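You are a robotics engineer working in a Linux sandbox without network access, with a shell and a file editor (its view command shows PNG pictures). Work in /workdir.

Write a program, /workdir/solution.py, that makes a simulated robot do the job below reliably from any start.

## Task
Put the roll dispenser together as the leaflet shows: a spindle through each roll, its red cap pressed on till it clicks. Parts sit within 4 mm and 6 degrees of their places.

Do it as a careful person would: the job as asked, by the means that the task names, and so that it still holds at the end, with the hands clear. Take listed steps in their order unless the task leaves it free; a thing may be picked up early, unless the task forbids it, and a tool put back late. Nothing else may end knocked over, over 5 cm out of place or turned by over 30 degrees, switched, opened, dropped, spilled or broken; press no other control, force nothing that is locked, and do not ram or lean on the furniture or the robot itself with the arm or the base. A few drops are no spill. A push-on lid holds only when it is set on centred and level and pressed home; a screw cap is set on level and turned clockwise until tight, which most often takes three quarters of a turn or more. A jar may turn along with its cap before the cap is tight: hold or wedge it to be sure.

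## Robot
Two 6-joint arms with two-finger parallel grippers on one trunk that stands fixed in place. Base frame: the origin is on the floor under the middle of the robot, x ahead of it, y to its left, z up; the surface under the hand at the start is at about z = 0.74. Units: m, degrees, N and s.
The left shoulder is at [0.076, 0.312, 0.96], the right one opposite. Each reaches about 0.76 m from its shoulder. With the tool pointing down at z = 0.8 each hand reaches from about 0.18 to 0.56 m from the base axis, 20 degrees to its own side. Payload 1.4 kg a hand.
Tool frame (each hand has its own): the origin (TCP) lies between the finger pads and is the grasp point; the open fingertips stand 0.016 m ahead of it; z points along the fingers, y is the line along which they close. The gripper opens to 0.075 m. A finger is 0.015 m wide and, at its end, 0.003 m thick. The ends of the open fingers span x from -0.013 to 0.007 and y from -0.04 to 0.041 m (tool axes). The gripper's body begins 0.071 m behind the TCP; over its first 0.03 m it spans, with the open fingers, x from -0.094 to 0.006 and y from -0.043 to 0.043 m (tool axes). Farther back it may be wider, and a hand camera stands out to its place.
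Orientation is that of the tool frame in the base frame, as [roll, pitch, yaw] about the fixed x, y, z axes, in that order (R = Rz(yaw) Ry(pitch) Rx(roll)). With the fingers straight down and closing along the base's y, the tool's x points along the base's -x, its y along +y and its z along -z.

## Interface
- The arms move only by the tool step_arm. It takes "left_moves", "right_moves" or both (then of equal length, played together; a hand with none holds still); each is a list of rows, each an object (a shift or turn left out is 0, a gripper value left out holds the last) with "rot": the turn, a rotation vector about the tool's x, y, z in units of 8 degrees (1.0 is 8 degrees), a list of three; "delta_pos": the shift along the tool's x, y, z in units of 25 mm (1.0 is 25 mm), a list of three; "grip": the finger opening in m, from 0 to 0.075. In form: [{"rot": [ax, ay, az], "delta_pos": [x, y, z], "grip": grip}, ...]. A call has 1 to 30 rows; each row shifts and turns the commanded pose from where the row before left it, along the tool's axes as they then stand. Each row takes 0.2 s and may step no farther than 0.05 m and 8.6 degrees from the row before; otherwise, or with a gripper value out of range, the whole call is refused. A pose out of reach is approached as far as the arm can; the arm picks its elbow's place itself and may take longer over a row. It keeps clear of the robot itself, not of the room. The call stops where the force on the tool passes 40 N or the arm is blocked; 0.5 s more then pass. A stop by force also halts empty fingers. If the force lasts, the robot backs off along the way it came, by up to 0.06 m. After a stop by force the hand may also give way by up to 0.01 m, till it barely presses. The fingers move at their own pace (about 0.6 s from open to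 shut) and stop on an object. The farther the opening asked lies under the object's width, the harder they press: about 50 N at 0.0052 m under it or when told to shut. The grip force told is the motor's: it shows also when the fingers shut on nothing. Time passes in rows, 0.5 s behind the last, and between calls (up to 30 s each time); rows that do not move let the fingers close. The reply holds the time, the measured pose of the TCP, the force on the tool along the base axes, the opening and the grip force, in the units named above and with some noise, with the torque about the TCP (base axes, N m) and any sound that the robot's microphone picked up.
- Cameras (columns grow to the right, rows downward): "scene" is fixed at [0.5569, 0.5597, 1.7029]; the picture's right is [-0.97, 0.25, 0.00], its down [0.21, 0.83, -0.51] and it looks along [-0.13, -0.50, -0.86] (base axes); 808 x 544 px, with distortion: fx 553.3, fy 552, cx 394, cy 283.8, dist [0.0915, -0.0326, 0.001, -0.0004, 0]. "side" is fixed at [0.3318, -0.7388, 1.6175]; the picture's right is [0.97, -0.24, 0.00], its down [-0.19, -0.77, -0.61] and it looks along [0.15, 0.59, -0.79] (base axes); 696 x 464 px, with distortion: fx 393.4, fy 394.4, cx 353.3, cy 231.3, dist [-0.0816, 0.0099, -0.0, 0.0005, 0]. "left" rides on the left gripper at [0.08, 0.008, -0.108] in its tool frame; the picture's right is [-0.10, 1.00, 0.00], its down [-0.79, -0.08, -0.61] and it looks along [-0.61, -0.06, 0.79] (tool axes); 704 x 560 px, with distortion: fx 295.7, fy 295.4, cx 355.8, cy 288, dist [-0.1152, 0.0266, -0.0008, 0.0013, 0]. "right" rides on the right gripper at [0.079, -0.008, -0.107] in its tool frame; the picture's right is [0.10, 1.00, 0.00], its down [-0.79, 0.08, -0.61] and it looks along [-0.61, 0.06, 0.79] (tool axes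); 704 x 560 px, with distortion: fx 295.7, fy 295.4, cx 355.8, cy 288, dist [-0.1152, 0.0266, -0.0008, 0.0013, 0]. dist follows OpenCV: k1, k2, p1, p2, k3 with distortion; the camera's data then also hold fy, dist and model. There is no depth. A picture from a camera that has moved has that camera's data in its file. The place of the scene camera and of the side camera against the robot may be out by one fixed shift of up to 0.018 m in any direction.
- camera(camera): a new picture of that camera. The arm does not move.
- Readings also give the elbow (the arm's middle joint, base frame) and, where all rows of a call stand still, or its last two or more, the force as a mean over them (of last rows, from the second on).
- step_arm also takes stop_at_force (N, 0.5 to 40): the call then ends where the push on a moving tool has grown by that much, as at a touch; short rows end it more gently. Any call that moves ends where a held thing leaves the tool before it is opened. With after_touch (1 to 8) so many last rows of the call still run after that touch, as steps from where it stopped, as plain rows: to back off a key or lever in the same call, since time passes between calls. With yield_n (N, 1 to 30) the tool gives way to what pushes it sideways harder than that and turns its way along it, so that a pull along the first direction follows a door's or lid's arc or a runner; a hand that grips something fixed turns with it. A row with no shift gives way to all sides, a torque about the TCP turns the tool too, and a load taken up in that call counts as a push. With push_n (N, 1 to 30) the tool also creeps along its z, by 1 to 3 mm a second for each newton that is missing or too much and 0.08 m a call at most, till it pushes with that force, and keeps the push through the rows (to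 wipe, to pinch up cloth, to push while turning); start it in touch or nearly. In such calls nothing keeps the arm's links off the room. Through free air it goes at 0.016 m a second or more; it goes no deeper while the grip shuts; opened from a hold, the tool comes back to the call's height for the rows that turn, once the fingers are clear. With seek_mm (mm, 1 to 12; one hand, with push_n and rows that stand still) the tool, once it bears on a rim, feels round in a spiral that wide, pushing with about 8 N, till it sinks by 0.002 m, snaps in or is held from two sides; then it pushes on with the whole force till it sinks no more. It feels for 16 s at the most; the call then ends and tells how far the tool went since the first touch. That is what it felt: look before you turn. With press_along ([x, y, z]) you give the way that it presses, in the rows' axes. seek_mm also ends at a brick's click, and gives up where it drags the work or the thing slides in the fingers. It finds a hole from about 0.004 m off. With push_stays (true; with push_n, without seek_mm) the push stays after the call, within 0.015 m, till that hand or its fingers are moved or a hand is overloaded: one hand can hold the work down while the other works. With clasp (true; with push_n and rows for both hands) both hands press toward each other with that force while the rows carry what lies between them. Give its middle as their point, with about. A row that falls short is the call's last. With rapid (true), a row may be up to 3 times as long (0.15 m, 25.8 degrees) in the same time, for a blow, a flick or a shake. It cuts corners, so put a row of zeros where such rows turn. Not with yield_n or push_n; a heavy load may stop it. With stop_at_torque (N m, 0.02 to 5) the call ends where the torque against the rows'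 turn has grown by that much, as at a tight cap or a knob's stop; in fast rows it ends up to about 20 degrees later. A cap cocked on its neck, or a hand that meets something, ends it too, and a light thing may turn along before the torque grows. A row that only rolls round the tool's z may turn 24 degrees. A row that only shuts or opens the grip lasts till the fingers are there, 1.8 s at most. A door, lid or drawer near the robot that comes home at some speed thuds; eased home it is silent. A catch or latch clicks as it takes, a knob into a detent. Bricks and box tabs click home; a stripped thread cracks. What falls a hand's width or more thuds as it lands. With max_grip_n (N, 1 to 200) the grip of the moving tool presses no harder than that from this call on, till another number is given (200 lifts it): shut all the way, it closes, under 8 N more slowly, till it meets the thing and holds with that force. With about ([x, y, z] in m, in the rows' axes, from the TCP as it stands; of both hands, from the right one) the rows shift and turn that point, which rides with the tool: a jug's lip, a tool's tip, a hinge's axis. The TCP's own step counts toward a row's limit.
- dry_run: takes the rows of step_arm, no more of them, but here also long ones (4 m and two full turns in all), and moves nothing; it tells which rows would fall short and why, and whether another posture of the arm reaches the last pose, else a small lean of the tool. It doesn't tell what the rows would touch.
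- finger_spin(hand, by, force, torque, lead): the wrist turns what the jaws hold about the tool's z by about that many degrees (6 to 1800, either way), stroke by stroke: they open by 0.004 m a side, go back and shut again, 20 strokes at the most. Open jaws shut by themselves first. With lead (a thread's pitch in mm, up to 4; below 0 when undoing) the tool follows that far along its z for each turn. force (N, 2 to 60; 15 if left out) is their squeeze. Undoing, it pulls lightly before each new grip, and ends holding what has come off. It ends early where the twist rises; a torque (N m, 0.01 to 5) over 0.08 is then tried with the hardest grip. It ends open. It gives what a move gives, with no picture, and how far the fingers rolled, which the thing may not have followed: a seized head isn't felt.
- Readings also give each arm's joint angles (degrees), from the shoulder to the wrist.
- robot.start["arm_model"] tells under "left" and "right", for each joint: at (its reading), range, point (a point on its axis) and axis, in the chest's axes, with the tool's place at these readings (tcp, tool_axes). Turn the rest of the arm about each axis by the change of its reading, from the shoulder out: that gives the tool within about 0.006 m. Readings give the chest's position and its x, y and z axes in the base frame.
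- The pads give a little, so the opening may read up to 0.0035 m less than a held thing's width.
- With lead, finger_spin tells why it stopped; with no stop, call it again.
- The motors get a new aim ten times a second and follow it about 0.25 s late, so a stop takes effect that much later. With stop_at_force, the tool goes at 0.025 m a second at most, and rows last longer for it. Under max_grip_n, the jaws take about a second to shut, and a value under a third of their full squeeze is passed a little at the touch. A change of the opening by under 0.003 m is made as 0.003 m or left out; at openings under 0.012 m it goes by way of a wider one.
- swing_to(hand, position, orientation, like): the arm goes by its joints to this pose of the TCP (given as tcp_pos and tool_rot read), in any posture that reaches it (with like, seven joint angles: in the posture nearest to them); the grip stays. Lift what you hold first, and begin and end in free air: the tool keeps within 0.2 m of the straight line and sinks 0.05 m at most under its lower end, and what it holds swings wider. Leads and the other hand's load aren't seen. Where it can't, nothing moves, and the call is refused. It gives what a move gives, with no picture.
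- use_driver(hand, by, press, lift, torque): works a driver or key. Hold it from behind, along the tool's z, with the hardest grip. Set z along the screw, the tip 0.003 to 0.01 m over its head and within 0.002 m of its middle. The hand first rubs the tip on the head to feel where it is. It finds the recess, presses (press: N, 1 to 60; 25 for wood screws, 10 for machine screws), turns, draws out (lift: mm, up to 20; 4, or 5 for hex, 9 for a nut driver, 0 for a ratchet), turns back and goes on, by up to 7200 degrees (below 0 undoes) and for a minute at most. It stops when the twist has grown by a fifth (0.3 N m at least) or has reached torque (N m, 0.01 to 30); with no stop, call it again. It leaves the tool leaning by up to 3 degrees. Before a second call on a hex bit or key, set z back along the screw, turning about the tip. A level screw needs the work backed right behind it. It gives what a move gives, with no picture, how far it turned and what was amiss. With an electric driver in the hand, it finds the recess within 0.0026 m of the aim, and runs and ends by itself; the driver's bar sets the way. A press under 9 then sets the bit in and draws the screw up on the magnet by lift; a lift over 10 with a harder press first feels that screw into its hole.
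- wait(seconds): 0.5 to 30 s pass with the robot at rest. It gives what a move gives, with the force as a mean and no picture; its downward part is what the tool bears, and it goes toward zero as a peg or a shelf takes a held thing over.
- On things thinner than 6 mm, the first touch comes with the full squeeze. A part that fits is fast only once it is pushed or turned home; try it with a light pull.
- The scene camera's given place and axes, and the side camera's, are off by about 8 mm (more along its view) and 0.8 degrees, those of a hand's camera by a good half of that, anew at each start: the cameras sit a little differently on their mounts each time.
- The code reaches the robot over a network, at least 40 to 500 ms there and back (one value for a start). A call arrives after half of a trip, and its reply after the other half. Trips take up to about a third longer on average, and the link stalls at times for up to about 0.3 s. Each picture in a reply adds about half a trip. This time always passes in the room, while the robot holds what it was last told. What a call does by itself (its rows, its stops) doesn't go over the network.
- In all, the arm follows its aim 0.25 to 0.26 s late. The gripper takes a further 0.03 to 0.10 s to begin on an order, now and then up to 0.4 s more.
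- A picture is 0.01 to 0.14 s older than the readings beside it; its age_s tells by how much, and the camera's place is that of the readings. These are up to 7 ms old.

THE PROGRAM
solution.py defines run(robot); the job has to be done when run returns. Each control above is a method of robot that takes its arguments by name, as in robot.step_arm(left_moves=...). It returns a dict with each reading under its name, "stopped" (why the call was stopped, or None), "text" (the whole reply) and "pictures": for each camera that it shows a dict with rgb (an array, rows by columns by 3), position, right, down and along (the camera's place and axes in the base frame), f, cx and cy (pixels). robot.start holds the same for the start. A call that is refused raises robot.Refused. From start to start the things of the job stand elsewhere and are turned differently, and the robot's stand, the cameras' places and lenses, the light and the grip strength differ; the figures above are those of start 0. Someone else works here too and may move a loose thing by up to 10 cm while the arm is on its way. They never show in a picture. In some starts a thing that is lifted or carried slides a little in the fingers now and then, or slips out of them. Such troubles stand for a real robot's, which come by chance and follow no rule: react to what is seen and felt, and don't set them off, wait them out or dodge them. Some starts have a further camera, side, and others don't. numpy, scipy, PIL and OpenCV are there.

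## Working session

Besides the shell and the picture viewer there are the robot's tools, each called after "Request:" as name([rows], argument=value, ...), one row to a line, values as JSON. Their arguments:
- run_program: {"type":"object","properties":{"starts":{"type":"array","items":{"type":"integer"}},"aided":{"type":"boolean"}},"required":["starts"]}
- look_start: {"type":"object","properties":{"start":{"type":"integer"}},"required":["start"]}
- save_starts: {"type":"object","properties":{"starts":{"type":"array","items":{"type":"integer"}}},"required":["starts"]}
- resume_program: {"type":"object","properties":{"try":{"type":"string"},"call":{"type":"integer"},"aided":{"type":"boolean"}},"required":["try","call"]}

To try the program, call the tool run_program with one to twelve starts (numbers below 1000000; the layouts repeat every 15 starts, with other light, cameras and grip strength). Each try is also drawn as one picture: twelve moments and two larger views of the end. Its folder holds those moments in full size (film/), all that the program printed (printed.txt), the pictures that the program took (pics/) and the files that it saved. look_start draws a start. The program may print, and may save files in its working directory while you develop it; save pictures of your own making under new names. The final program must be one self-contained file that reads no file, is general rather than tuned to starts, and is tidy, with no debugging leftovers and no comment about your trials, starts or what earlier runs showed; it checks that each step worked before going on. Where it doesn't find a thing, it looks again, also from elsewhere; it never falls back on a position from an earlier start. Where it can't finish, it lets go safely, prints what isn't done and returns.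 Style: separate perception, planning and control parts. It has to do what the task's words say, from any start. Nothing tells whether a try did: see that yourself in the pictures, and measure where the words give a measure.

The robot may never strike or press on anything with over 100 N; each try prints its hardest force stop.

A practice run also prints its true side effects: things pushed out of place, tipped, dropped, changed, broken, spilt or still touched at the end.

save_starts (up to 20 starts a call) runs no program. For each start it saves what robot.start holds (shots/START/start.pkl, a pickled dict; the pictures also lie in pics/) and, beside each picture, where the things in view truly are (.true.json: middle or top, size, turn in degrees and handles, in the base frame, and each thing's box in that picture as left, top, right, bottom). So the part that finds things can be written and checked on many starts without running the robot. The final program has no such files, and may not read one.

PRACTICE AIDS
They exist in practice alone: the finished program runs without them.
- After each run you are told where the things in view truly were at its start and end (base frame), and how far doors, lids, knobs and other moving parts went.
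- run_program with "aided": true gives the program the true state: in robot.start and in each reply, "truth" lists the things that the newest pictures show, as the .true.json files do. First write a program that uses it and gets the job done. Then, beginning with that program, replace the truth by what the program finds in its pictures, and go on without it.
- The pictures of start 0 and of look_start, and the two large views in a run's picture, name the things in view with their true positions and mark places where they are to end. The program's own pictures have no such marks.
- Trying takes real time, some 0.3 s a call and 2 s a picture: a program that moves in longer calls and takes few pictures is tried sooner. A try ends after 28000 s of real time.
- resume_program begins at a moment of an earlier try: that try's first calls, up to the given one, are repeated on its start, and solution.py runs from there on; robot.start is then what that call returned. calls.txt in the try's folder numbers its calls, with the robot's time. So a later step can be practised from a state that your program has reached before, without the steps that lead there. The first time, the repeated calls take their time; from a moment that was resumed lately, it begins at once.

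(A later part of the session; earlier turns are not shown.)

```bash
cd /workdir/src; cat f_eyes.py
```

```text
# ======================================================================================
# Perception: finding and following the things
# ======================================================================================
# Things that look like no other, and so can show where a camera stands.
LANDMARKS = ('frame', *ROLLS, 'bar')
# Parts of these larger things can be taken for the thing, so they have to be found first.
MISTAKABLE = {'white roll': ['frame'], 'bar': ['frame', 'rest'], **dict.fromkeys(SPINDLES, ['frame', 'rest', 'bar'])}
SEARCH_YAWS = {'leaflet': range(-140, -39, 2), **dict.fromkeys(('rest', *SPINDLES), range(0, 360, 4)),
               **dict.fromkeys(('frame', 'bar', *ROLLS), range(0, 180, 4)), **dict.fromkeys(CAPS, range(0, 180, 10))}
ENDS, ON_SIDE = ((-0.1, 0, 0), (0.1, 0, 0)), spun(EX * np.pi / 2)
# What a picture shows: the things seen, those that should have been, which of those on the table
# lie where they were expected and which don't, and the belief that follows from it.
Findings = namedtuple('Findings', 'seen amiss unmoved moved outcome')


def is_grazed(camera, points):
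    """Whether a camera sees the table at these points too flatly to tell what lies there."""
    return norm(points[..., :2] - camera[:2, 3], axis=-1) > 4 * (camera[2, 3] - TABLE)


class Sweep:
    """Searches the whole table, as one picture shows it, for a shape's colours."""
    STEP = 0.004
    XS, YS = np.arange(0.0, 1.1, STEP), np.arange(-1.1, 1.1, STEP)
    GRID = np.stack(np.meshgrid(XS, YS, [0.0], indexing='ij'), -1).reshape(-1, 3)

    def __init__(self, view, camera):
        self.view, self.to_camera, self.pixels = view, inverse(camera), {}
        blue = (self.layer(TABLE, BLUE) > 0).reshape(len(self.XS), -1).astype(np.uint8)
        top = self.GRID[cv2.morphologyEx(blue, cv2.MORPH_OPEN, np.ones((7, 7), np.uint8)).ravel() > 0, :2]
        self.low, self.high = (top.min(0), top.max(0)) if len(top) else (np.zeros(2), np.ones(2))
        low, high = np.maximum(self.low - 0.1, (0.12, -0.95)), np.minimum(self.high + 0.1, (0.9, 0.95))
        inside = ((self.GRID[:, :2] > low) & (self.GRID[:, :2] < high)).all(1)
        self.spots = np.flatnonzero(inside & ~is_grazed(camera, self.GRID))

    def layer(self, height, colour):
        """A plan of the colour at this height: 0.5 where it shows, -0.5 where not, 0 where hidden."""
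        height = TABLE + round((height - TABLE) / 0.006) * 0.006
        if height not in self.pixels:
            self.pixels[height] = self.view.index(self.view.project(apply(self.to_camera, self.GRID + EZ * height)))
        return ((self.view.colours[colour] - 0.5) * self.view.open)[self.pixels[height]]

    def offsets(self, points, yaw):
        cells = np.round(points @ turn(EZ * yaw).T / self.STEP).astype(int)
        return cells[:, 0] * len(self.YS) + cells[:, 1]

    @staticmethod
    def mean(layer, spots, offsets):
        return layer.take(spots + offsets[:, None], mode='clip').mean(0)

    def candidates(self, shape, lie, yaws, count):
        patches = [(apply(lie, points), colour) for points, colour in shape.patches]
        layers = [self.layer(points[:, 2].mean(), colour) for points, colour in patches]
        corners = apply(lie, np.vstack(shape.corners))
        low, high, main = corners.min(0) - 0.007, corners.max(0) + 0.007, patches[0][1]
        shares = lattice(*[np.linspace(0, 1, 7)] * 2, [0])
        ring = low + shares[(shares[:, :2] % 1 == 0).any(1)] * (high - low)
        around = np.minimum(self.layer(TABLE, main), self.layer(min(high[2] - 0.007, TABLE + 0.05), main))
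        size = (high - low)[:2]
        stride = 2 if size.min() > 0.05 else 1
        spots = self.spots[(self.spots % len(self.YS) % stride == 0) & (self.spots // len(self.YS) % stride == 0)]
        found = []
        for yaw in yaws:
            offsets = [self.offsets(points, yaw) for points, _ in patches]
            left = spots
            for pair in offsets[0][[[1, -2], [2, -1]]]:
                left = left[self.mean(layers[0], left, pair) > 0.1]
            inside = np.mean([self.mean(layer, left, o) for layer, o in zip(layers, offsets)], 0)
            score = 2 * inside if patches[-1][1] == BLUE else inside - self.mean(around, left, self.offsets(ring, yaw))
            found += [(score[k], left[k], yaw) for k in np.argsort(-score)[:30] if score[k] > 0.3]
        chosen, apart = [], np.clip(0.4 * size.min(), 0.025, 0.05)
        for _, spot, yaw in sorted(found, reverse=True):
            if len(chosen) < count and all(norm(self.GRID[spot] - p) > apart for p, _ in chosen):
                chosen.append((self.GRID[spot], yaw))
        return [flat_pose(*p, yaw) @ lie for p, yaw in chosen]


class Hunt:
    """Searches round a point for a long thing that may lie on others, by the edges that no known thing explains."""
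    SHIFTS = lattice(*[np.arange(-0.16, 0.161, 0.005)] * 2, [0])

    def __init__(self, fitter, camera):
        self.fitter, self.to_camera, view = fitter, inverse(camera), fitter.view
        known = np.zeros_like(view.open)
        for shape, T in fitter.others:
            others = [other for other in fitter.others if other[1] is not T]
            known[view.index(view.project(apply(T, Fitter(view, shape, others).visible(T).point)))] = 1
        self.strange = view.open * (1 - cv2.dilate(known, np.ones((5, 5), np.uint8)))
        slopes = [cv2.Sobel(view.contrast, cv2.CV_32F, 1 - k, k) / 8 for k in (0, 1)]
        angles = np.arange(12) * np.pi / 12
        across = np.array([norm(slopes[0] * np.cos(angle) + slopes[1] * np.sin(angle), axis=2) for angle in angles])
        clear = np.maximum(across - np.roll(across, 6, 0), 0) * self.strange
        widened = [cv2.dilate(layer / (layer + 2), np.ones((3, 3))) for layer in clear]
        self.edges = np.array([cv2.GaussianBlur(layer, (0, 0), 1.5) for layer in widened])

    def candidates(self, lies, count=8):
        view, shifts, found = self.fitter.view, self.SHIFTS[:, None] @ self.to_camera[:3, :3].T, []
        for lie in lies:
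            T = self.to_camera @ lie
            edges = self.fitter.shape.outline(inverse(T)[:3, 3])
            edges = subset(edges, edges.outward.any(1))
            edges = subset(edges, self.fitter.random.permutation(len(edges.point))[:40])
            normals = self.fitter.laid(edges, T)[1]
            pixels = view.project(apply(T, edges.point) + shifts)
            bins = np.round(np.arctan2(normals[:, 1], normals[:, 0]) * 12 / np.pi).astype(int) % 12
            inside, outside = (view.suits(pixels + way * normals, edges.colour) * view.shows(pixels) for way in (-3, 3))
            scores = (self.edges[(bins, *view.index(pixels))] + 0.3 * inside - 0.2 * outside).mean(1)
            for points, colour in self.fitter.shape.patches:
                pixels = view.project(apply(T, points) + shifts)
                scores += 0.2 * (view.suits(pixels, colour) * view.shows(pixels)).mean(1)
            found += [(scores[k], shifted(lie, self.SHIFTS[k])) for k in np.argsort(-scores)[:5]]
        chosen = []
        for _, T in sorted(found, key=lambda entry: -entry[0]):
            apart = [norm(apply(T, ENDS) - apply(other, ENDS), axis=1).max() for other in chosen]
            if len(chosen) < count and min(apart, default=1) > 0.03:
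                chosen.append(T)
        return chosen

    def is_new(self, T):
        """Whether enough edges of the thing at this pose, in the camera's frame, are not those of known things."""
        pixels = self.fitter.view.project(apply(T, self.fitter.visible(T).point))
        return self.strange[self.fitter.view.index(pixels)].mean() > 0.3


class Eyes:
    """Brings each new picture into the belief."""

    def __init__(self, belief):
        self.belief = belief
        self.given_mount, self.table_tone, self.calibrated = {}, {}, set()
        self.absences = dict.fromkeys(THINGS, 0)

    def see(self, name, picture, tool=None, wanted=(), choosy=False):
        """Follows the known things, searches for the others, and returns those that it saw.

        Where things aren't at their places, it returns None if it is choosy, and otherwise tries whether a
        wrong place of the camera explains that. A thing that is wanted or should show, and still isn't seen,
        is searched for, too.
        """
        belief, camera = self.belief, f'camera {name}'
        self.place_camera(name, picture, tool)
        view = View(picture, self.table_tone.get(name))
        self.table_tone[name] = view.table_tone
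        if name in HANDS and name not in self.calibrated and not belief.load(name):
            self.calibrate(name, view)
        self.cover_robot(view, camera)
        before = belief.snapshot()
        findings = self.follow_all(view, camera, wanted)
        if len(findings.moved) >= 2 or self.is_astray(findings) or name in HANDS and findings.amiss:
            belief.restore(before)
            if choosy:
                return None
            self.realign(name, view)
            rival = self.follow_all(view, camera, wanted)
            steady, more = len(rival.unmoved) - len(findings.unmoved), len(rival.seen) - len(findings.seen)
            if self.is_astray(findings) or steady >= 2 or steady >= 0 and more >= 2:
                findings = rival
        if self.is_astray(findings):
            belief.restore(before)
            return set()
        belief.restore(findings.outcome)
        seen, amiss = findings[:2]
        for load in {*ROLLS, 'bar'}.intersection(belief.children(name)) - seen:
            if self.follow_slid(load, view, camera):
                seen.add(load)
        self.note_absences(view, camera, seen)
        if belief.known() and min(self.doubt(thing, camera) for thing in belief.known()) > 0.015:
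            return seen
        sweep = Sweep(view, belief.pose(camera))
        for thing in THINGS:
            sought = thing not in belief.parent or thing in amiss and belief.parent[thing] in (None, 'rest')
            anyhow = name in HANDS and thing in belief.fallen and thing not in CAPS
            if sought and (self.hunt if anyhow else self.search)(thing, sweep, camera):
                seen.add(thing)
        if name == 'scene':
            belief.table_top = sweep.low, sweep.high
        for cap in seen.intersection(CAPS):
            if belief.parent[cap] is None:
                self.tell_ends(cap, view, camera)
        return seen

    def place_camera(self, name, picture, tool):
        belief, camera = self.belief, f'camera {name}'
        axes = np.c_[picture['right'], picture['down'], picture['along']]
        given = pose(picture['position'], Rotation.from_matrix(axes).as_matrix())
        if name not in HANDS:
            if not belief.knows(camera):
                belief.put(camera, None, given, spread(10, 0.8))
        elif name in self.given_mount:
            belief.set_reading(name, given @ inverse(self.given_mount[name]))
        else:
            self.given_mount[name] = inverse(tool) @ given
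            belief.put(camera, name, self.given_mount[name], spread(4.5, 0.4))

    def calibrate(self, hand, view):
        belief, camera = self.belief, f'camera {hand}'
        sighting = Fitter(view, FingerEdges(belief.opening[hand])).fit(*belief.expected(hand, camera), spread(0.3, 0.3))
        if sighting and sighting.matched > 0.7:
            belief.learn(hand, camera, sighting)
            self.calibrated.add(hand)

    def cover_robot(self, view, camera):
        belief = self.belief
        to_camera = inverse(belief.pose(camera))
        for corners in mount_shape().corners:
            view.cover(apply(to_camera, lattice(*np.linspace(corners.min(0), corners.max(0), 8).T)))
        for hand in HANDS:
            own = camera == f'camera {hand}'
            for corners in belief.gripper(hand).corners[:-1 if own else None]:
                points = np.vstack([corners, (corners[:, None] + corners).reshape(-1, 3) / 2])
                view.cover(apply(to_camera @ belief.pose(hand), points))
            if not own:
                centres = belief.balls(hand, belief.joints(hand))
                balls = apply(to_camera, centres[:, None] + ARM_RADIUS * unit(lattice(*[(-1, 0, 1)] * 3)))
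                for pair in zip(balls, balls[1:]):
                    view.cover(np.vstack(pair))

    def fitter(self, thing, view, camera, shape=None):
        """Given a shape for the thing with all that it bears, that hides nothing of it."""
        belief = self.belief
        to_camera = inverse(belief.pose(camera))
        others = [name for name in belief.known() if name != thing and not (shape and belief.parent[name] == thing)]
        others = [(belief.shapes[name], to_camera @ belief.pose(name)) for name in others]
        return Fitter(view, shape or belief.shapes[thing], others)

    def whole_shape(self, thing):
        """The frame moves with the parts on it; the rest is searched for once, while the spindles lie on it."""
        belief = self.belief
        parts = [(belief.shapes[name], belief.local[name]) for name in belief.children(thing)]
        return rest_shape(True) if thing == 'rest' else Assembly(belief.shapes[thing], parts)

    def doubt(self, thing, camera):
        return np.sqrt(np.trace(self.belief.expected(thing, camera)[1][:3, :3]))

    def follow_all(self, view, camera, wanted):
        belief, seen = self.belief, {}
        things = [thing for thing in belief.known() if self.is_in_view(thing, view, camera)]
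        due = [thing for thing in things
               if thing != 'rest' and (thing in wanted or self.should_show(thing, view, camera))]

        def rank(thing):
            if thing not in LANDMARKS:
                return 1 + (thing in ('leaflet', 'rest'))
            sighting = self.sight(thing, view, camera, False)
            return -sighting.matched ** 2 * sighting.share * (1.5 if thing == 'frame' else 1) if sighting else 0
        things.sort(key=rank)
        for may_have_moved, thing in itertools.product((False, True), things):
            if thing not in seen and belief.knows(thing):
                unmistakable = seen or thing in LANDMARKS or self.doubt(thing, camera) < 0.012
                if unmistakable and self.follow(thing, view, camera, may_have_moved):
                    seen[thing] = may_have_moved
        loose = {thing for thing in (*seen, *due) if belief.parent[thing] is None and thing != 'leaflet'}
        moved = {thing for thing in loose if seen.get(thing, True)}
        return Findings(set(seen), set(due) - set(seen), loose - moved, moved, belief.snapshot())

    def realign(self, name, view):
        """Doubts the camera's place, and finds it roughly by fitting all things as one shape."""
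        belief, camera = self.belief, f'camera {name}'
        if name in HANDS:
            belief.loosen(f'joints {name}', np.eye(6) * (1.2 * DEG) ** 2)
        else:
            belief.loosen(camera, spread(6, 0.6))
        first, *others = [thing for thing in belief.known()
                          if thing not in ('leaflet', 'rest') and belief.parent[thing] not in HANDS]
        parts = [(belief.shapes[thing], belief.relative(thing, first)[0]) for thing in others]
        scene = Assembly(belief.shapes[first], parts)
        sighting = Fitter(view, scene).fit(*belief.expected(first, camera), spread(2, 0.4))
        if sighting and sighting.matched > 0.55:
            belief.learn(first, camera, sighting)

    @staticmethod
    def is_astray(findings):
        """Where most things fail to show, the camera's place is wrong rather than theirs."""
        return len(findings.amiss & {*ROLLS, *CAPS}) > max(1, len(findings.seen & {'frame', *ROLLS, *CAPS}))

    def is_in_view(self, thing, view, camera):
        belief = self.belief
        if belief.parent[thing] in HANDS:
            return thing not in SPINDLES or camera != f'camera {belief.parent[thing]}'
        points = np.vstack([points for points, _ in belief.shapes[thing].patches])
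        return view.shows(view.project(apply(belief.relative(thing, camera)[0], points))).any()

    def sight(self, thing, view, camera, may_have_moved):
        """A believable sighting of a known thing near its place, or None."""
        belief = self.belief
        expected, cov = belief.expected(thing, camera)
        axes = twist_turn((inverse(belief.pose(camera)) @ belief.pose(belief.parent[thing]))[:3, :3])
        shape = self.whole_shape(thing) if may_have_moved and thing == 'frame' else None
        fitter = self.fitter(thing, view, camera, shape)
        sighting = fitter.fit(expected, cov + axes @ belief.play(thing, may_have_moved) @ axes.T, self.floor(thing))
        strict = may_have_moved or belief.parent[thing] not in HANDS and self.doubt(thing, camera) > 0.01
        return sighting if self.believable(sighting, strict) else None

    def follow(self, thing, view, camera, may_have_moved):
        """Returns whether it saw the thing; a poor match at the old place yields to a good one nearby."""
        belief = self.belief
        sighting = self.sight(thing, view, camera, may_have_moved)
        if sighting is None:
            return False
        if not may_have_moved and belief.parent[thing] is None and thing in LANDMARKS and sighting.matched < 0.72:
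            rival = self.sight(thing, view, camera, True)
            if rival and rival.matched > sighting.matched + 0.1 and norm((rival.pose - sighting.pose)[:3, 3]) > 0.004:
                return False
        play = belief.play(thing, may_have_moved)
        belief.loosen(thing, play)
        if belief.surprise(thing, camera, sighting) > 22:
            belief.loosen(thing, -play)
            return False
        before = belief.snapshot()
        belief.learn(thing, camera, sighting)
        if belief.is_in_a_wall(thing):
            belief.restore(before)
            belief.loosen('frame', belief.play('frame', True))
            belief.learn(thing, camera, sighting)
        return True

    def follow_slid(self, thing, view, camera):
        """The same for a long load that has slid far in the fingers: it has to fit clearly better there."""
        belief, before = self.belief, self.belief.snapshot()
        fitter, hand, local = self.fitter(thing, view, camera), belief.parent[thing], belief.local[thing]
        unslid = fitter.fit(*belief.expected(thing, camera))
        for pitch, shift in itertools.product((0, -14, 14), (-0.06, 0.06, -0.03, 0.03)):
            T = spun(EY * pitch * DEG) @ shifted(local, local[:3, 0] * shift)
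            belief.put(thing, hand, T, grip_play(T, (12, 0.5, 6), (1, 6, 1)))
            sighting = fitter.fit(*belief.expected(thing, camera))
            if self.believable(sighting, True) and sighting.matched > max(0.72, unslid.matched + 0.15 if unslid else 0):
                belief.learn(thing, camera, sighting)
                return True
        belief.restore(before)
        return False

    @staticmethod
    def believable(sighting, strict):
        if sighting is None or sighting.ends < 0.46:
            return False
        if sighting.coloured < (0.35 if sighting.matched > (0.8 if strict else 0.72) else 0.55):
            return False
        if strict:
            return sighting.matched > 0.64 and sighting.count >= 30 and sighting.share > 0.4
        return sighting.matched > 0.5 and sighting.count >= 20

    @staticmethod
    def floor(thing):
        """The least error of a sighting; the leaflet's sheet is only roughly known."""
        return spread(6, 1.5) if thing == 'leaflet' else spread(0.25, 0.1)

    def should_show(self, thing, view, camera):
        points = apply(self.belief.relative(thing, camera)[0], self.belief.shapes[thing].patches[0][0])
        return self.fitter(thing, view, camera).in_plain_view(points).mean() > 0.7

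    def note_absences(self, view, camera, seen):
        """Forgets a thing whose place shows empty; a part on the frame only after several such pictures."""
        belief = self.belief
        for thing in belief.known():
            parent = belief.parent.get(thing)
            if thing in seen:
                self.absences[thing] = 0
            elif belief.knows(thing) and thing != 'rest' and (parent in (None, 'rest') or parent in seen):
                self.absences[thing] += self.is_gone(thing, view, camera)
                if self.absences[thing] > (2 if parent == 'frame' else 0):
                    self.absences[thing] = 0
                    belief.forget(thing)

    def is_gone(self, thing, view, camera):
        """Whether a thing's place lies in plain view and shows neither its colour nor its edges."""
        belief = self.belief
        fitter, (expected, cov) = self.fitter(thing, view, camera), belief.expected(thing, camera)
        deviation = np.sqrt(np.diag(cov)[:3])
        points, colour = fitter.shape.patches[0]
        points = apply(expected, points)
        plain = fitter.in_plain_view(points)
        if norm(deviation) > 0.02 or plain.mean() < 0.5 or is_grazed(belief.pose(camera), belief.pose(thing)[:3, 3]):
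            return False
        shifts = lattice((-2, -1, 0, 1, 2), (-2, -1, 0, 1, 2), [0]) * deviation
        if view.suits(view.project(points[plain] + shifts[:, None]), colour).mean(1).max() > 0.45:
            return False
        sighting = fitter.fit(expected, cov)
        return sighting is not None and sighting.matched < 0.7

    def places(self, thing, sweep):
        """Groups of poses at which a thing may lie, the likeliest first."""
        belief = self.belief
        if not all(map(belief.knows, MISTAKABLE.get(thing, ()))):
            return
        lies = [stance(thing)]
        if thing in SPINDLES:
            yield from ([T] for T in belief.pose('rest') @ REST_SLOTS if not self.is_taken(thing, T, False))
            lies.append(pose(EZ * TABLE) @ REST_SLOTS[1])
        quarters = 4 if thing in ('frame', *CAPS) else 1
        for k, lie in enumerate(lies):
            places = sweep.candidates(self.whole_shape(thing), lie, np.array(SEARCH_YAWS[thing]) * DEG, 18)
            for place in [place for place in places if not self.is_taken(thing, place, k == 0)][:6]:
                group = [nudged(place, np.r_[0, 0, 0, EZ * quarter * np.pi / 2]) for quarter in range(quarters)]
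                if thing in CAPS and thing in belief.fallen:
                    group.append(pose((*place[:2, 3], TABLE + CAP_HALF), UPRIGHT))
                yield group

    def search(self, thing, sweep, camera):
        belief, before = self.belief, self.belief.snapshot()
        for group in self.places(thing, sweep):
            found = [self.try_place(thing, T, sweep.view, camera) for T in group]
            if any(found):
                sighting, T = max(filter(None, found), key=lambda entry: entry[0].evidence)
                belief.forget(thing)
                belief.put(thing, None, T, lying(60, 30))
                belief.learn(thing, camera, sighting)
                for spindle, slot in zip(SPINDLES, REST_SLOTS) if thing == 'rest' else ():
                    belief.put(spindle, 'rest', slot, spread((2, 0.7, 0.7), 0.3))
                return True
        belief.restore(before)
        return False

    def try_place(self, thing, T, view, camera):
        """A good sighting near a pose on the table, and that pose bettered; or None."""
        belief = self.belief
        for _ in range(2):
            belief.put(thing, None, T, lying(8, 20 if thing in CAPS else 5))
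            fitter = self.fitter(thing, view, camera, self.whole_shape(thing))
            sighting = fitter.fit(*self.around(thing, camera), self.floor(thing))
            if sighting is None or sighting.matched < 0.35:
                return None
            seen = belief.pose(camera) @ sighting.pose
            T = nudged(T, twist_between(T, seen) * (1, 1, 0, 0, 0, 1))
            good = sighting.matched > (0.64 if thing in ('frame', 'rest') else 0.7)
            if self.believable(sighting, True) and good and sighting.matched * sighting.share > 0.42:
                whole = thing not in ('rest', *SPINDLES) or fitter.shows_patch(sighting.pose, 1)
                on_table = T[2, 3] < stance(thing)[2, 3] + 0.005
                return (sighting, T) if whole and not self.is_taken(thing, seen, on_table) else None
        return None

    def hunt(self, thing, sweep, camera):
        """The same for a long thing that has fallen, and may lie anyhow."""
        belief, before = self.belief, self.belief.snapshot()
        belief.forget(thing)
        hunt, middle = Hunt(self.fitter(thing, sweep.view, camera), belief.pose(camera)), belief.lost_at[thing]
        for cradle in range(3) if thing in ROLLS and belief.knows('frame') else ():
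            if not belief.seated(set(ROLLS) - {thing}, cradle):
                belief.put(thing, 'frame', on_axis(cradle), spread((4, 1, 1), 0.5))
                sighting = self.sight(thing, sweep.view, camera, False)
                if self.believable(sighting, True) and sighting.matched > 0.75:
                    belief.learn(thing, camera, sighting)
                    del belief.fallen[thing]
                    return True
        yaws = np.arange(0, 360 if thing in SPINDLES else 180, 5) * DEG
        lies = flat_pose(*middle[:2], stance(thing)[2, 3] + 0.02, yaws)
        places = hunt.candidates(lies) + sweep.candidates(belief.shapes[thing], stance(thing), yaws, 3)
        places += [T @ ON_SIDE for T in places if thing == 'bar']
        found = [self.try_fallen(thing, T, hunt, camera) for T in places]
        if not any(found):
            belief.restore(before)
            return False
        sighting, T = max(filter(None, found), key=lambda entry: entry[0].evidence)
        belief.put(thing, None, T, 4 * tumbled(T))
        belief.learn(thing, camera, sighting)
        return True

    def try_fallen(self, thing, T, hunt, camera):
        """Betters a fit in wider and narrower tries, while it stays promising."""
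        belief, best = self.belief, None
        for least, width in ((0.3, 1), (0.45, 0.4), (0.55, 1), (0.6, 0.4), (0.7, 0.7), (0.7, 0.2)):
            belief.put(thing, None, T, width ** 2 * tumbled(T))
            sighting = hunt.fitter.fit(*self.around(thing, camera))
            if sighting and (best is None or sighting.evidence > best.evidence):
                best, T = sighting, belief.pose(camera) @ sighting.pose
            if best is None or not least < best.matched < 0.9:
                break
        if not self.believable(best, True) or best.matched < (0.77 if thing in SPINDLES else 0.7):
            return None
        whole = best.matched * best.share > 0.55 and (thing not in SPINDLES or hunt.fitter.shows_patch(best.pose, 1))
        low = -0.02 < T[2, 3] - stance(thing)[2, 3] < 0.09
        return (best, T) if whole and low and hunt.is_new(best.pose) else None

    def around(self, thing, camera):
        """The pose to fit a candidate from: its place in the picture is known, its tilt and distance less so."""
        expected, cov = self.belief.expected(thing, camera)
        ray = unit(expected[:3, 3])
        across = np.c_[np.eye(3) - np.outer(ray, ray), np.zeros((3, 3))]
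        cov = cov - cov @ across.T @ np.linalg.solve(across @ cov @ across.T + np.eye(3) * 0.008 ** 2, across @ cov)
        return expected, cov

    def is_taken(self, thing, T, on_table=True):
        """Whether another thing fills that place or, for a thing that is to lie on the table, the room under it."""
        belief = self.belief
        points = apply(T, belief.shapes[thing].patches[0][0])
        levels = [points, points * (1, 1, 0) + EZ * (TABLE + 0.004)] if on_table else [points]
        others = [name for name in belief.known()
                  if thing not in (name, belief.parent[name]) and (on_table or name != 'rest')]
        return any((belief.shapes[name].distance(apply(inverse(belief.pose(name)), level)) < 0.006).mean() > 0.4
                   for name in others for level in levels)

    def tell_ends(self, cap, view, camera):
        """The bore is darker than the rim round it; the closed end is even."""
        belief = self.belief
        T = belief.relative(cap, camera)[0]
        slant = -unit(T[:3, 3]) @ T[:3, 0]
        bore_size = abs(slant) * 0.012 * view.focus[0] / T[2, 3]
        ring = np.array([turn(EX * angle) @ EY for angle in np.arange(12) * np.pi / 6])
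        middle, rim = (apply(T, EX * np.sign(slant) * CAP_HALF + ring * radius) for radius in (0.002, 0.01))
        if bore_size > 3.5 and self.fitter(cap, view, camera).in_plain_view(middle).all():
            ratio = np.median(view.redness(view.project(middle))) / np.median(view.redness(view.project(rim)))
            vote = (ramp(ratio, 0.85, 0.72) - 0.7 * ramp(ratio, 0.86, 0.94)) * ramp(bore_size, 3, 8)
            belief.mouth_votes[cap] += vote * np.sign(slant)
            if belief.mouth_votes[cap] < 0:
                belief.mouth_votes[cap] *= -1
                belief.local[cap] = belief.local[cap] @ HALF_TURN
```

```bash
cd /workdir/src; cat h_work.py
```

```text
# ======================================================================================
# Planning: how each part is held, and where it goes
# ======================================================================================
SPINDLE_STOP, SPINDLE_HOME, SPINDLE_START, CAP_HOME, CAP_START = 0.002, 0.004, 0.258, -0.127, -0.152
BAR_SEAT = pose((0, PEG_ROW, PLATE_TOP + 0.011))
ABOVE = 0.05
# How far the fingers open where a part sits among the others on the frame.
ROLL_RELEASE, END_RELEASE, BAR_RELEASE = 0.053, 0.042, 0.026
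Hold = namedtuple('Hold', 'width opening force')
HOLDS = {'frame': Hold(0.008, 0.03, 200), 'bar': Hold(0.02, 0.036, 200),
         **dict.fromkeys(ROLLS, Hold(0.044, 0.058, 20)), **dict.fromkeys(SPINDLES + CAPS, Hold(0.027, 0.044, 200))}


def end_grasps(side, table):
    """Grasps of a knob or cap in which the fingers point toward the frame but stay off its wall."""
    poses = [grasp_pose(side * along * MM, side * pitch * DEG, flip, 0.006) for along, pitch, flip, _ in table]
    return Grasps(np.array(poses), np.array(table)[:, 3])


def wall_grasps():
    """The frame is drawn by the tooth of a wall that is nearest to its middle."""
    grasps = grasps_of([0], range(-30, 31, 10), 0.0)
    teeth = [pose((side * 0.109, -0.008, 0.04), turn(EZ * np.pi / 2)) for side in (1, -1)]
    return Grasps(np.vstack([tooth @ grasps.poses for tooth in teeth]), np.tile(grasps.costs, 2))


KNOB_GRASPS = end_grasps(1, [(125.5, 25, 0, 0), (130, 33, 1, 0.3), (124.5, 16, 0, 0.2), (128, 40, 1, 0.6),
                             (124, 6, 0, 0.5), (124.5, -5, 0, 0.9), (126.5, 33, 0, 1)])
CAP_GRASPS = end_grasps(-1, [(2, 33, 1, 0), (6, 33, 0, 0.3), (1.5, 22, 1, 0.3), (4, 40, 0, 0.6),
                             (1.5, 10, 1, 0.7), (1.5, -2, 1, 1.2), (2.5, 42, 1, 1.3)])
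# The hands and grasps that fit a part, and the wider choice of grasps that serves to shift it.
FITTING = {'frame': (HANDS, wall_grasps()), 'bar': (HANDS, grasps_of((-25, 0, 25), range(-27, 28, 9), 0.012)),
           **dict.fromkeys(ROLLS, (HANDS, grasps_of(range(-30, 31, 15), range(-36, 37, 9), 0.008))),
           **dict.fromkeys(SPINDLES, (['right'], KNOB_GRASPS)), **dict.fromkeys(CAPS, (['left'], CAP_GRASPS))}
SHIFTING = {'bar': grasps_of(range(-80, 81, 20), range(-45, 46, 9), 0.009, 40),
            **dict.fromkeys(ROLLS, grasps_of(range(-80, 81, 20), range(-45, 46, 9), 0.008)),
            **dict.fromkeys(SPINDLES, grasps_of([123], range(-36, 37, 9), 0.006, 200)),
            **dict.fromkeys(CAPS, grasps_of([0], range(-45, 46, 9), 0.006))}
TIPPING = grasps_of([0], (-60, -55, -50, 50, 55, 60), 0.006)


def spindle_pose(cradle, x, knob_up, tip_up):
    """A spindle's pose in the frame's own axes, with its two ends so much above a cradle's axis."""
    slope = (knob_up - tip_up) / (KNOB_FACE + SPINDLE_HALF)
    return on_axis(cradle, x, tip_up + slope * SPINDLE_HALF) @ spun(EY * -slope)


def with_tip_moved(spindle, shift):
    """A spindle's pose, swung about its knob."""
    knob = apply(spindle, EX * KNOB_FACE)
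    return pose(knob) @ spun(np.cross(shift, EX) / (KNOB_FACE + SPINDLE_HALF)) @ pose(-knob) @ spindle


def stands_on_end(belief, name):
    return abs(belief.pose(name)[2, 0]) > 0.8


def pick_station(belief, name):
    """Where a thing lies now; the bar can be taken a little askew, as the jaws then square it."""
    most_lean = 0 if name == 'frame' else 18 if name == 'bar' else 180 if stands_on_end(belief, name) else 42
    cramped = name in ROLLS and (belief.parent[name] == 'frame' or name in belief.fallen)
    opening = ROLL_RELEASE if cramped else HOLDS[name].opening
    lifts = (0,) if most_lean == 0 else (0, 3, 6, 9) if name in ROLLS else (0, 3, 6) if name == 'bar' else (0, 2, 4)
    return round_station([[levelled(belief.pose(name))]], [0], opening, (), most_lean, lifts)


def seat_station(belief, name, seat):
    """A roll or the bar is lowered onto its seat in the frame, either way round."""
    places = [belief.pose('frame') @ seat @ way_round for way_round in BOTH_WAYS]
    opening, most_lean = (BAR_RELEASE, 0) if name == 'bar' else (ROLL_RELEASE, 42)
    return round_station([[T, shifted(T, EZ * ABOVE)] for T in places], [0, 0], opening, (name,), most_lean)


# A spindle's way, from home back to where it sets out: its x, and how far its tip rides above the axis.
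# The tip enters the near slot high, sinks to its bottom to meet the roll's core, and rises for the far slot.
LANE_STOPS = np.array([(4, 0.5), (13, 4), (22, 5.5), (41, 5.5), (110, 3), (170, 1), (213, -1),
                       (227, -2), (239, -2.5), (239, 8.5), (258, 8.5)]) * MM
Lane = namedtuple('Lane', 'home past_far_slot in_far_slot before_far_slot deep midway '
                          'entered at_core sunk in_slot start raised')


def lane_station(belief, name, cradle):
    """The poses of that way; the knob rides high where it has to."""
    frame, rows, costs = belief.pose('frame'), [], []
    space = Space(belief, 'right', (name, 'frame', *ROLLS))
    for rise in (0, 1, 2):
        knob_ups = np.interp(LANE_STOPS[:, 0], (0.01, 0.04, 0.16), (0.001, 0.002 + 0.002 * rise, 0.002 + 0.007 * rise))
        row = [frame @ spindle_pose(cradle, x, knob_up, tip_up) for (x, tip_up), knob_up in zip(LANE_STOPS, knob_ups)]
        rows.append(row + [shifted(row[-1], EZ * 0.035)])
        costs.append(0.3 * rise + narrowness(space.gaps(row, thing_skin(belief.shapes[name])).min()))
    return round_station(rows, costs, END_RELEASE, (name,), 30)


def cap_station(belief, name, cradle):
    stops = (CAP_HOME, 0), (CAP_START, 0), (CAP_START, 0.03)
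    places = [belief.pose('frame') @ on_axis(cradle, x, up) for x, up in stops]
    return round_station([places], [0], END_RELEASE, (name, belief.seated(SPINDLES, cradle)), 30)


def plan_hook(belief, name):
    """A hand, and the two poses between which its shut fingers draw a thing nearer."""
    T, (half, radius, _) = levelled(belief.pose(name)), belief.shapes[name].high / MM
    if T[:2, 1] @ (T[:2, 3] - shoulder('left' if T[1, 3] > 0 else 'right')[:2]) < 0:
        T = T @ HALF_TURN
    alongs = (-70, 0, 70) if half > 70 else [0]
    table = lattice(alongs, radius + np.arange(8, 33, 4), (-6, -2, 2, 5), range(20, 56, 5), (0, 15, 165, 180, 195, 345))
    poses = [pose(np.array([x, y, z]) * MM) @ pose(R=turn(EX * lean * DEG) @ turn(EZ * spin * DEG) @ TOOL_DOWN)
             @ pose(EZ * -0.016) for x, y, z, lean, spin in table]
    clear = Space(belief, 'right').hand_gaps(T @ poses, 0.0, far=0.008) > 2 * MM
    grasps = Grasps(np.array(poses)[clear], (table[:, 1] / 20 + table[:, 2] / 4 + table[:, 3] / 30)[clear])
    row = [T @ pose(EY * -way) for way in (0, 0.04, 0.075)]
    choice = choose_grasp(belief, HANDS, grasps, [Station(np.array([row]), np.zeros(1), 0.0, (name,))])
    return choice and (choice.hand, row[0] @ choice.grasp, row[-1] @ choice.grasp)


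# ======================================================================================
# Planning: room to work in
# ======================================================================================
# Areas in the frame's own axes (middle, half size): under the frame, at the spindles' way in,
# along all of their lane, and where the caps are pressed on.
FOOTPRINT = (0.0, 0.0), (0.113, 0.104)
GATE = (0.143, 0.016), (0.03, 0.088)
LANE = (0.265, 0.016), (0.152, 0.088)
CAP_SIDE = (-0.185, 0.016), (0.075, 0.088)
LEANS = (-22, -11, 0, 11, 22)
Slide = namedtuple('Slide', 'cost way in_the_way')


def outside(areas, sites, points):
    """How far points stay outside the areas of a frame at one site or at many."""
    local = (points[..., :2] - sites[..., None, :2, 3]) @ sites[..., :2, :2]
    return np.min([(np.abs(local - middle) - half).max(-1) for middle, half in areas], 0)


def inside_table(belief, points):
    low, high = belief.table_top
    return np.minimum(points[..., :2] - low, high - points[..., :2]).min(-1)


def ground_plan(belief, names):
    skins = [apply(belief.pose(name), thing_skin(belief.shapes[name])) for name in names]
    points = np.vstack([*skins, np.zeros((1, 3))])
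    points = points[points[:, 2] < TABLE + 0.12]
    return points[np.unique(np.round(points[:, :2] / 0.012), axis=0, return_index=True)[1]]


def lying_about(belief, names):
    return [name for name in names if belief.knows(name) and belief.parent[name] is None]


def fixtures(belief):
    """What stays where it is: the leaflet, the rest and the spindles on it."""
    return lying_about(belief, ('leaflet', 'rest')) + belief.children('rest')


def frame_gaps(belief, sites, names):
    """How far the things stay from a frame at each of the sites."""
    return outside([FOOTPRINT], sites, ground_plan(belief, names)).min(-1)


def edge_gaps(belief, sites):
    """How far its corners stay inside the table's edge and in front of the robot's platform."""
    corners = lattice((-1, 1), (-1, 1), [0]) * (*FOOTPRINT[1], 0)
    corners = np.swapaxes(sites[..., :3, :3] @ corners.T + sites[..., :3, 3:], -1, -2)
    return np.minimum(inside_table(belief, corners) + 0.025, corners[..., 0] - 0.165).min(-1)


def in_lanes(belief, sites, name):
    """Whether a thing lies where the spindles or the caps come in."""
    return (outside([LANE, CAP_SIDE], sites, ground_plan(belief, [name])).min(-1) < 0.015) & (name not in ROLLS)


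def loose_things(belief):
    return lying_about(belief, (*ROLLS, *SPINDLES, *CAPS, 'bar'))


def rooms_along(belief, hands, rows, grasps, leans=LEANS):
    """The joints' least room along rows of poses, for each hand and grasp, at the lean that suits it best."""
    tools = np.array([[spun(EX * lean * DEG) @ grasp for grasp in grasps] for lean in leans])
    slant = 18 * DEG * (1 + tools[:, :, 2, 2])
    return np.concatenate([(belief.joints_for(hand, rows[..., None, None, :, :] @ tools)[1].min(-3) - slant).max(-2)
                           for hand in hands], -1)


def fitting_rooms(belief, name, sites):
    """The same for fitting a part: by site of the frame, by cradle that it may go to, and by hand and grasp."""
    if name in SPINDLES + CAPS:
        xs = (CAP_HOME, CAP_START) if name in CAPS else (SPINDLE_HOME, 0.09, 0.18, SPINDLE_START)
        rows = [[on_axis(cradle, x, 0.01) for x in xs] for cradle in (0, 2)]
    else:
        seat = BAR_SEAT if name == 'bar' else on_axis(ROLLS.index(name))
        rows = [[seat, shifted(seat, EZ * HOVER)]]
    hands, grasps = FITTING[name]
    leans = LEANS if name in SPINDLES + CAPS else [0]
    return rooms_along(belief, hands, sites[:, None, None] @ rows, usual_grasps(grasps), leans)


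def work_costs(belief, sites):
    """How near to their limits the joints come at each site of the frame, and how many parts need two grasps."""
    rooms, costs = [], np.zeros(len(sites))
    for names in (SPINDLES, CAPS, ['bar'], ROLLS[:1]):
        hands, grasps = FITTING[names[0]]
        fits = fitting_rooms(belief, names[0], sites)
        rooms.append(fits.max(2).min(1))
        for name in filter(belief.knows, names):
            picks = rooms_along(belief, hands, belief.pose(name)[None], usual_grasps(grasps))
            costs += 0.8 * ramp(np.minimum(fits, picks).max(2), 7 * DEG, 0).mean(1)
    room = np.min(rooms, 0)
    return np.where(room > DEG, costs + 4 * ramp(room, 14 * DEG, DEG) ** 2, np.inf)


def site_costs(belief, sites):
    """What speaks against doing the job at each site: the table's edge, fixtures, and the arms' reach."""
    fixed = ground_plan(belief, fixtures(belief))
    gap, gate, lane = (outside(areas, sites, fixed).min(1) for areas in ([FOOTPRINT], [GATE, CAP_SIDE], [LANE]))
    gap = np.minimum(gap, edge_gaps(belief, sites))
    costs = 3 * ramp(gap, 0.045, 0.015) ** 2 + 3 * ramp(gate, 0.05, 0.0) ** 2 + ramp(lane, 0.025, 0.0)
    costs[(gap < 0.015) | (gate < 0)] = np.inf
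    for batch in np.array_split(np.flatnonzero(np.isfinite(costs)), 10):
        costs[batch] += work_costs(belief, sites[batch])
    return costs + 0.3 * sum(in_lanes(belief, sites, name) for name in loose_things(belief))


def plan_slide(belief, site):
    """The best way to slide the frame to a site, round a corner if need be, and what has to be shifted first."""
    start = belief.pose('frame')
    short = wrap(heading(site) - heading(start))
    angles = [short] + [short - np.copysign(2 * np.pi, short)] * bool(abs(short) > 120 * DEG)
    table = lattice(*[np.arange(-3, 4) * 0.035] * 2, (0.05, 0.5, 0.95), angles)
    corners = np.c_[(start[:2, 3] + site[:2, 3]) / 2 + table[:, :2], table[:, 2] * table[:, 3]]
    ends = np.c_[np.tile(site[:2, 3], (len(table), 1)), table[:, 3]]
    states = np.concatenate([np.linspace(np.r_[start[:2, 3], 0], corners, 11), np.linspace(corners, ends, 11)[1:]])
    ways = flat_pose(states[..., 0], states[..., 1], TABLE, heading(start) + states[..., 2])

    def judged(gaps, least):
        return (gaps < min(gaps[0, 0] - 3 * MM, least)).any(0), 2 * (ramp(gaps, 0.035, 0.01) ** 2).mean(0)
    blocked, costs = judged(np.minimum(frame_gaps(belief, ways, fixtures(belief)), edge_gaps(belief, ways)), 0.014)
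    costs += np.where(blocked, np.inf, 1.5 * norm(np.diff(states, axis=0) * (1, 1, 0.1), axis=2).sum(0))
    hits = {}
    for name in loose_things(belief):
        hits[name], tight = judged(frame_gaps(belief, ways, [name]), 0.02)
        costs += np.where(hits[name], 0.7, tight)
    best = np.argmin(costs)
    return Slide(costs[best], ways[:, best], [name for name in hits if hits[name][best]])


def slide_station(slide):
    """All of a slide or, where no one grasp can follow it that far, its first part."""
    rows = [slide.way[np.linspace(last, 0, 21).round().astype(int)] for last in (20, 15, 11, 7)]
    costs = np.array([0, 3, 3.5, 4]) + (0 if np.isfinite(slide.cost) else np.inf)
    return Station(np.array(rows), costs, HOLDS['frame'].opening, ('frame', *slide.in_the_way))


def choose_site(belief):
    """Where the frame had best stand, so that one hand can work at each of its ends."""
    now = belief.pose('frame')
    x, y, yaw = lattice(range(320, 531, 15), range(-260, 381, 20), range(-120, -59, 6)).T
    sites = np.vstack([[now], flat_pose(x * MM, y * MM, TABLE, yaw * DEG)])
    costs = site_costs(belief, sites)
    guesses = costs + 1.5 * norm(sites[:, :2, 3] - now[:2, 3], axis=1)
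    guesses += 0.7 * sum(frame_gaps(belief, sites, [name]) < 0.02 for name in loose_things(belief))
    tried, best = [], (costs[0] - 0.4, now)
    for k in np.argsort(guesses):
        if guesses[k] >= best[0] or len(tried) > 15:
            break
        if all(norm(sites[k, :2, 3] - place) > 0.025 for place in tried):
            tried.append(sites[k, :2, 3])
            slide = plan_slide(belief, sites[k])
            stations = [pick_station(belief, 'frame')._replace(skip=slide.in_the_way), slide_station(slide)]
            if costs[k] + slide.cost < best[0] and choose_grasp(belief, *FITTING['frame'], stations):
                best = costs[k] + slide.cost, sites[k]
    return best[1]


def free_spots(belief, name, sites):
    """Poses of a thing on the table that are clear of the work at the frame's sites, and their room."""
    shape = belief.shapes[name]
    x, y, yaw = lattice(range(250, 581, 30), range(-600, 601, 30), range(0, 360, 30)).T
    spots = flat_pose(x * MM, y * MM, 0, yaw * DEG) @ stance(name)
    axis = spots[:, None, :3, 3] + spots[:, None, :3, 0] * np.linspace(shape.low[0], shape.high[0], 9)[:, None]
    others = [other for other in belief.known() if other != name and belief.parent[other] not in HANDS]
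    taken = cKDTree(ground_plan(belief, others)[:, :2])
    gaps = [taken.query(axis[..., :2])[0], inside_table(belief, axis) - 0.01, axis[..., 0] - 0.18]
    gaps += [outside([FOOTPRINT], site, axis) - 0.015 for site in sites]
    for area, parts in ((LANE, SPINDLES), (GATE, CAPS), (CAP_SIDE, CAPS)):
        if name not in ROLLS and any(belief.parent.get(part) != 'frame' for part in parts):
            gaps.append(outside([area], sites[-1], axis))
    gap = np.min(gaps, (0, 2)) - shape.high[1]
    return spots[gap > 0.024], gap[gap > 0.024]


def spot_station(belief, name, sites, targets=()):
    """The best free spots to which a thing can be brought, and from which it can go on to the frame.

    The frame is to stand at the last of the sites; the targets, where known, are the thing's stations there.
    """
    def linked(hands, grasps, elsewhere):
        rooms = [rooms_along(belief, hands, spots[:, None], backed(grasps, way), [0]) for way in (0, HOVER)]
        return np.min(rooms, 0) - 5 * np.maximum(min(elsewhere.max(), 7 * DEG) - elsewhere, 0)
    now, (spots, gap) = belief.pose(name), free_spots(belief, name, sites)
    if belief.parent[name] in HANDS:
        there = linked([belief.parent[name]], upright_grasp(belief.local[name])[None], np.zeros(1))
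    else:
        grasps = usual_grasps(SHIFTING[name])
        there = linked(HANDS, grasps, rooms_along(belief, HANDS, levelled(now)[None], grasps))
    hands, grasps = FITTING[name][0], usual_grasps(FITTING[name][1])
    fits = fitting_rooms(belief, name, sites[-1][None])[0].min(0)
    if targets:
        choices = [choose_grasp(belief, [hand], one_grasp(grasp), targets) for hand in hands for grasp in grasps]
        fits = np.array([(8 - choice.cost if choice else -20) * DEG for choice in choices])
    onward = linked(hands, grasps, fits)
    way = norm(spots[:, :2, 3] - now[:2, 3], axis=1)
    costs = 2 * ramp(gap, 0.06, 0.024) ** 2 + 1.5 * way + 3 * (way < 0.06) * (spots[:, :3, 0] @ now[:3, 0] > 0.9)
    costs += 2 * ramp(onward.max(1), 14 * DEG, 0) ** 2 + 10 * ramp(onward.max(1), 2 * DEG, -30 * DEG)
    order = np.argsort(costs + 12 * ramp(there.max(1), 6 * DEG, -10 * DEG))
    yaws = np.arctan2(spots[order, 1, 0], spots[order, 0, 0]).round(2)
    best = order[sorted({*range(16), *(k for yaw in set(yaws) for k in np.flatnonzero(yaws == yaw)[:2])})]
    tools = spots[best] @ grasps[onward[best].argmax(1) % len(grasps)]
    tight = ramp(Space(belief, hands[0], (name,)).hand_gaps(tools, HOLDS[name].opening, 9), 0.012, 0.002)
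    rows = [[spots[k], shifted(spots[k], EZ * ABOVE)] for k in best]
    return round_station(rows, costs[best] + 5 * tight, HOLDS[name].opening, (name,), 0 if name == 'bar' else 18)


def tipping_station(belief, name):
    """Free spots at which a cap or the bar is set down on an edge, from which it falls onto its proper side."""
    tilt, lift, opening = (EY * 27 * DEG, 0.006, 0.036) if name in CAPS else (EX * 55 * DEG, 0.006, 0.027)
    spots, gaps = free_spots(belief, name, [belief.pose('frame')])
    costs = 2 * ramp(gaps, 0.07, 0.024) ** 2 + 3 * norm(spots[:, :2, 3] - belief.pose(name)[:2, 3], axis=1)
    places = np.concatenate([shifted(spots, EZ * lift) @ spun(way * tilt) for way in (1, -1)])
    return Station(np.stack([places, shifted(places, EZ * ABOVE)], 1), np.tile(costs, 2), opening, (name,))
```

```bash
cd /workdir; ls runs/029_start134 | head; sed -n 322,348p runs/029_start134/calls.txt | cut -c1-330; cat t75.py; cat runs/029_start134/printed.txt | cut -c1-160 | head -40
```

```text
calls.txt
film
film.png
pics
printed.txt
solution.py
322 581.6 s step_arm
323 581.9 s camera
324 585.1 s step_arm
325 586.1 s step_arm
326 587.1 s step_arm
327 588.0 s step_arm
328 589.7 s step_arm
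329 590.9 s step_arm
330 592.1 s step_arm
331 593.3 s step_arm
332 594.4 s step_arm
333 595.6 s step_arm
334 596.8 s step_arm
335 597.9 s step_arm
336 599.6 s step_arm
337 602.6 s step_arm
338 603.7 s step_arm
339 604.7 s step_arm
340 605.7 s step_arm
341 606.9 s step_arm
342 607.9 s step_arm
343 608.8 s step_arm
344 610.0 s step_arm
345 612.0 s step_arm
346 619.9 s step_arm
347 621.1 s step_arm
348 623.7 s step_arm
import pickle,sys,numpy as np
np.set_printoptions(precision=1,suppress=True,linewidth=200)
f=open(sys.argv[1]+'/log.pkl','rb');L=[]
while True:
    try:
        e=pickle.load(f); e[2].pop('pictures',None); L.append(e)
    except EOFError:break
for c in range(int(sys.argv[2]),int(sys.argv[3])+1):
    n,kw,r=L[c]
    if n=='camera':continue
    print(c,n,'t%.1f'%r['time'],*[(h[0],np.array(r[h+'_tcp_pos'])*1000,np.delete(r[h+'_joint angles'],2),np.array(r[h+'_wrist_force'])) for h in('left','right')].__repr__().replace('array','').split(),(r['stopped'] or '')[:110],r.get('heard') or '')
Setback: the left hand was kept short
Setback: the left hand was kept short
Setback: the cap does not click on
Setback: the cap does not click on
Setback: the cap does not click on
Setback: the spindle 1 is not at its place yet
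Setback: the spindle 1 is not at its place yet
The dispenser is put together.
```

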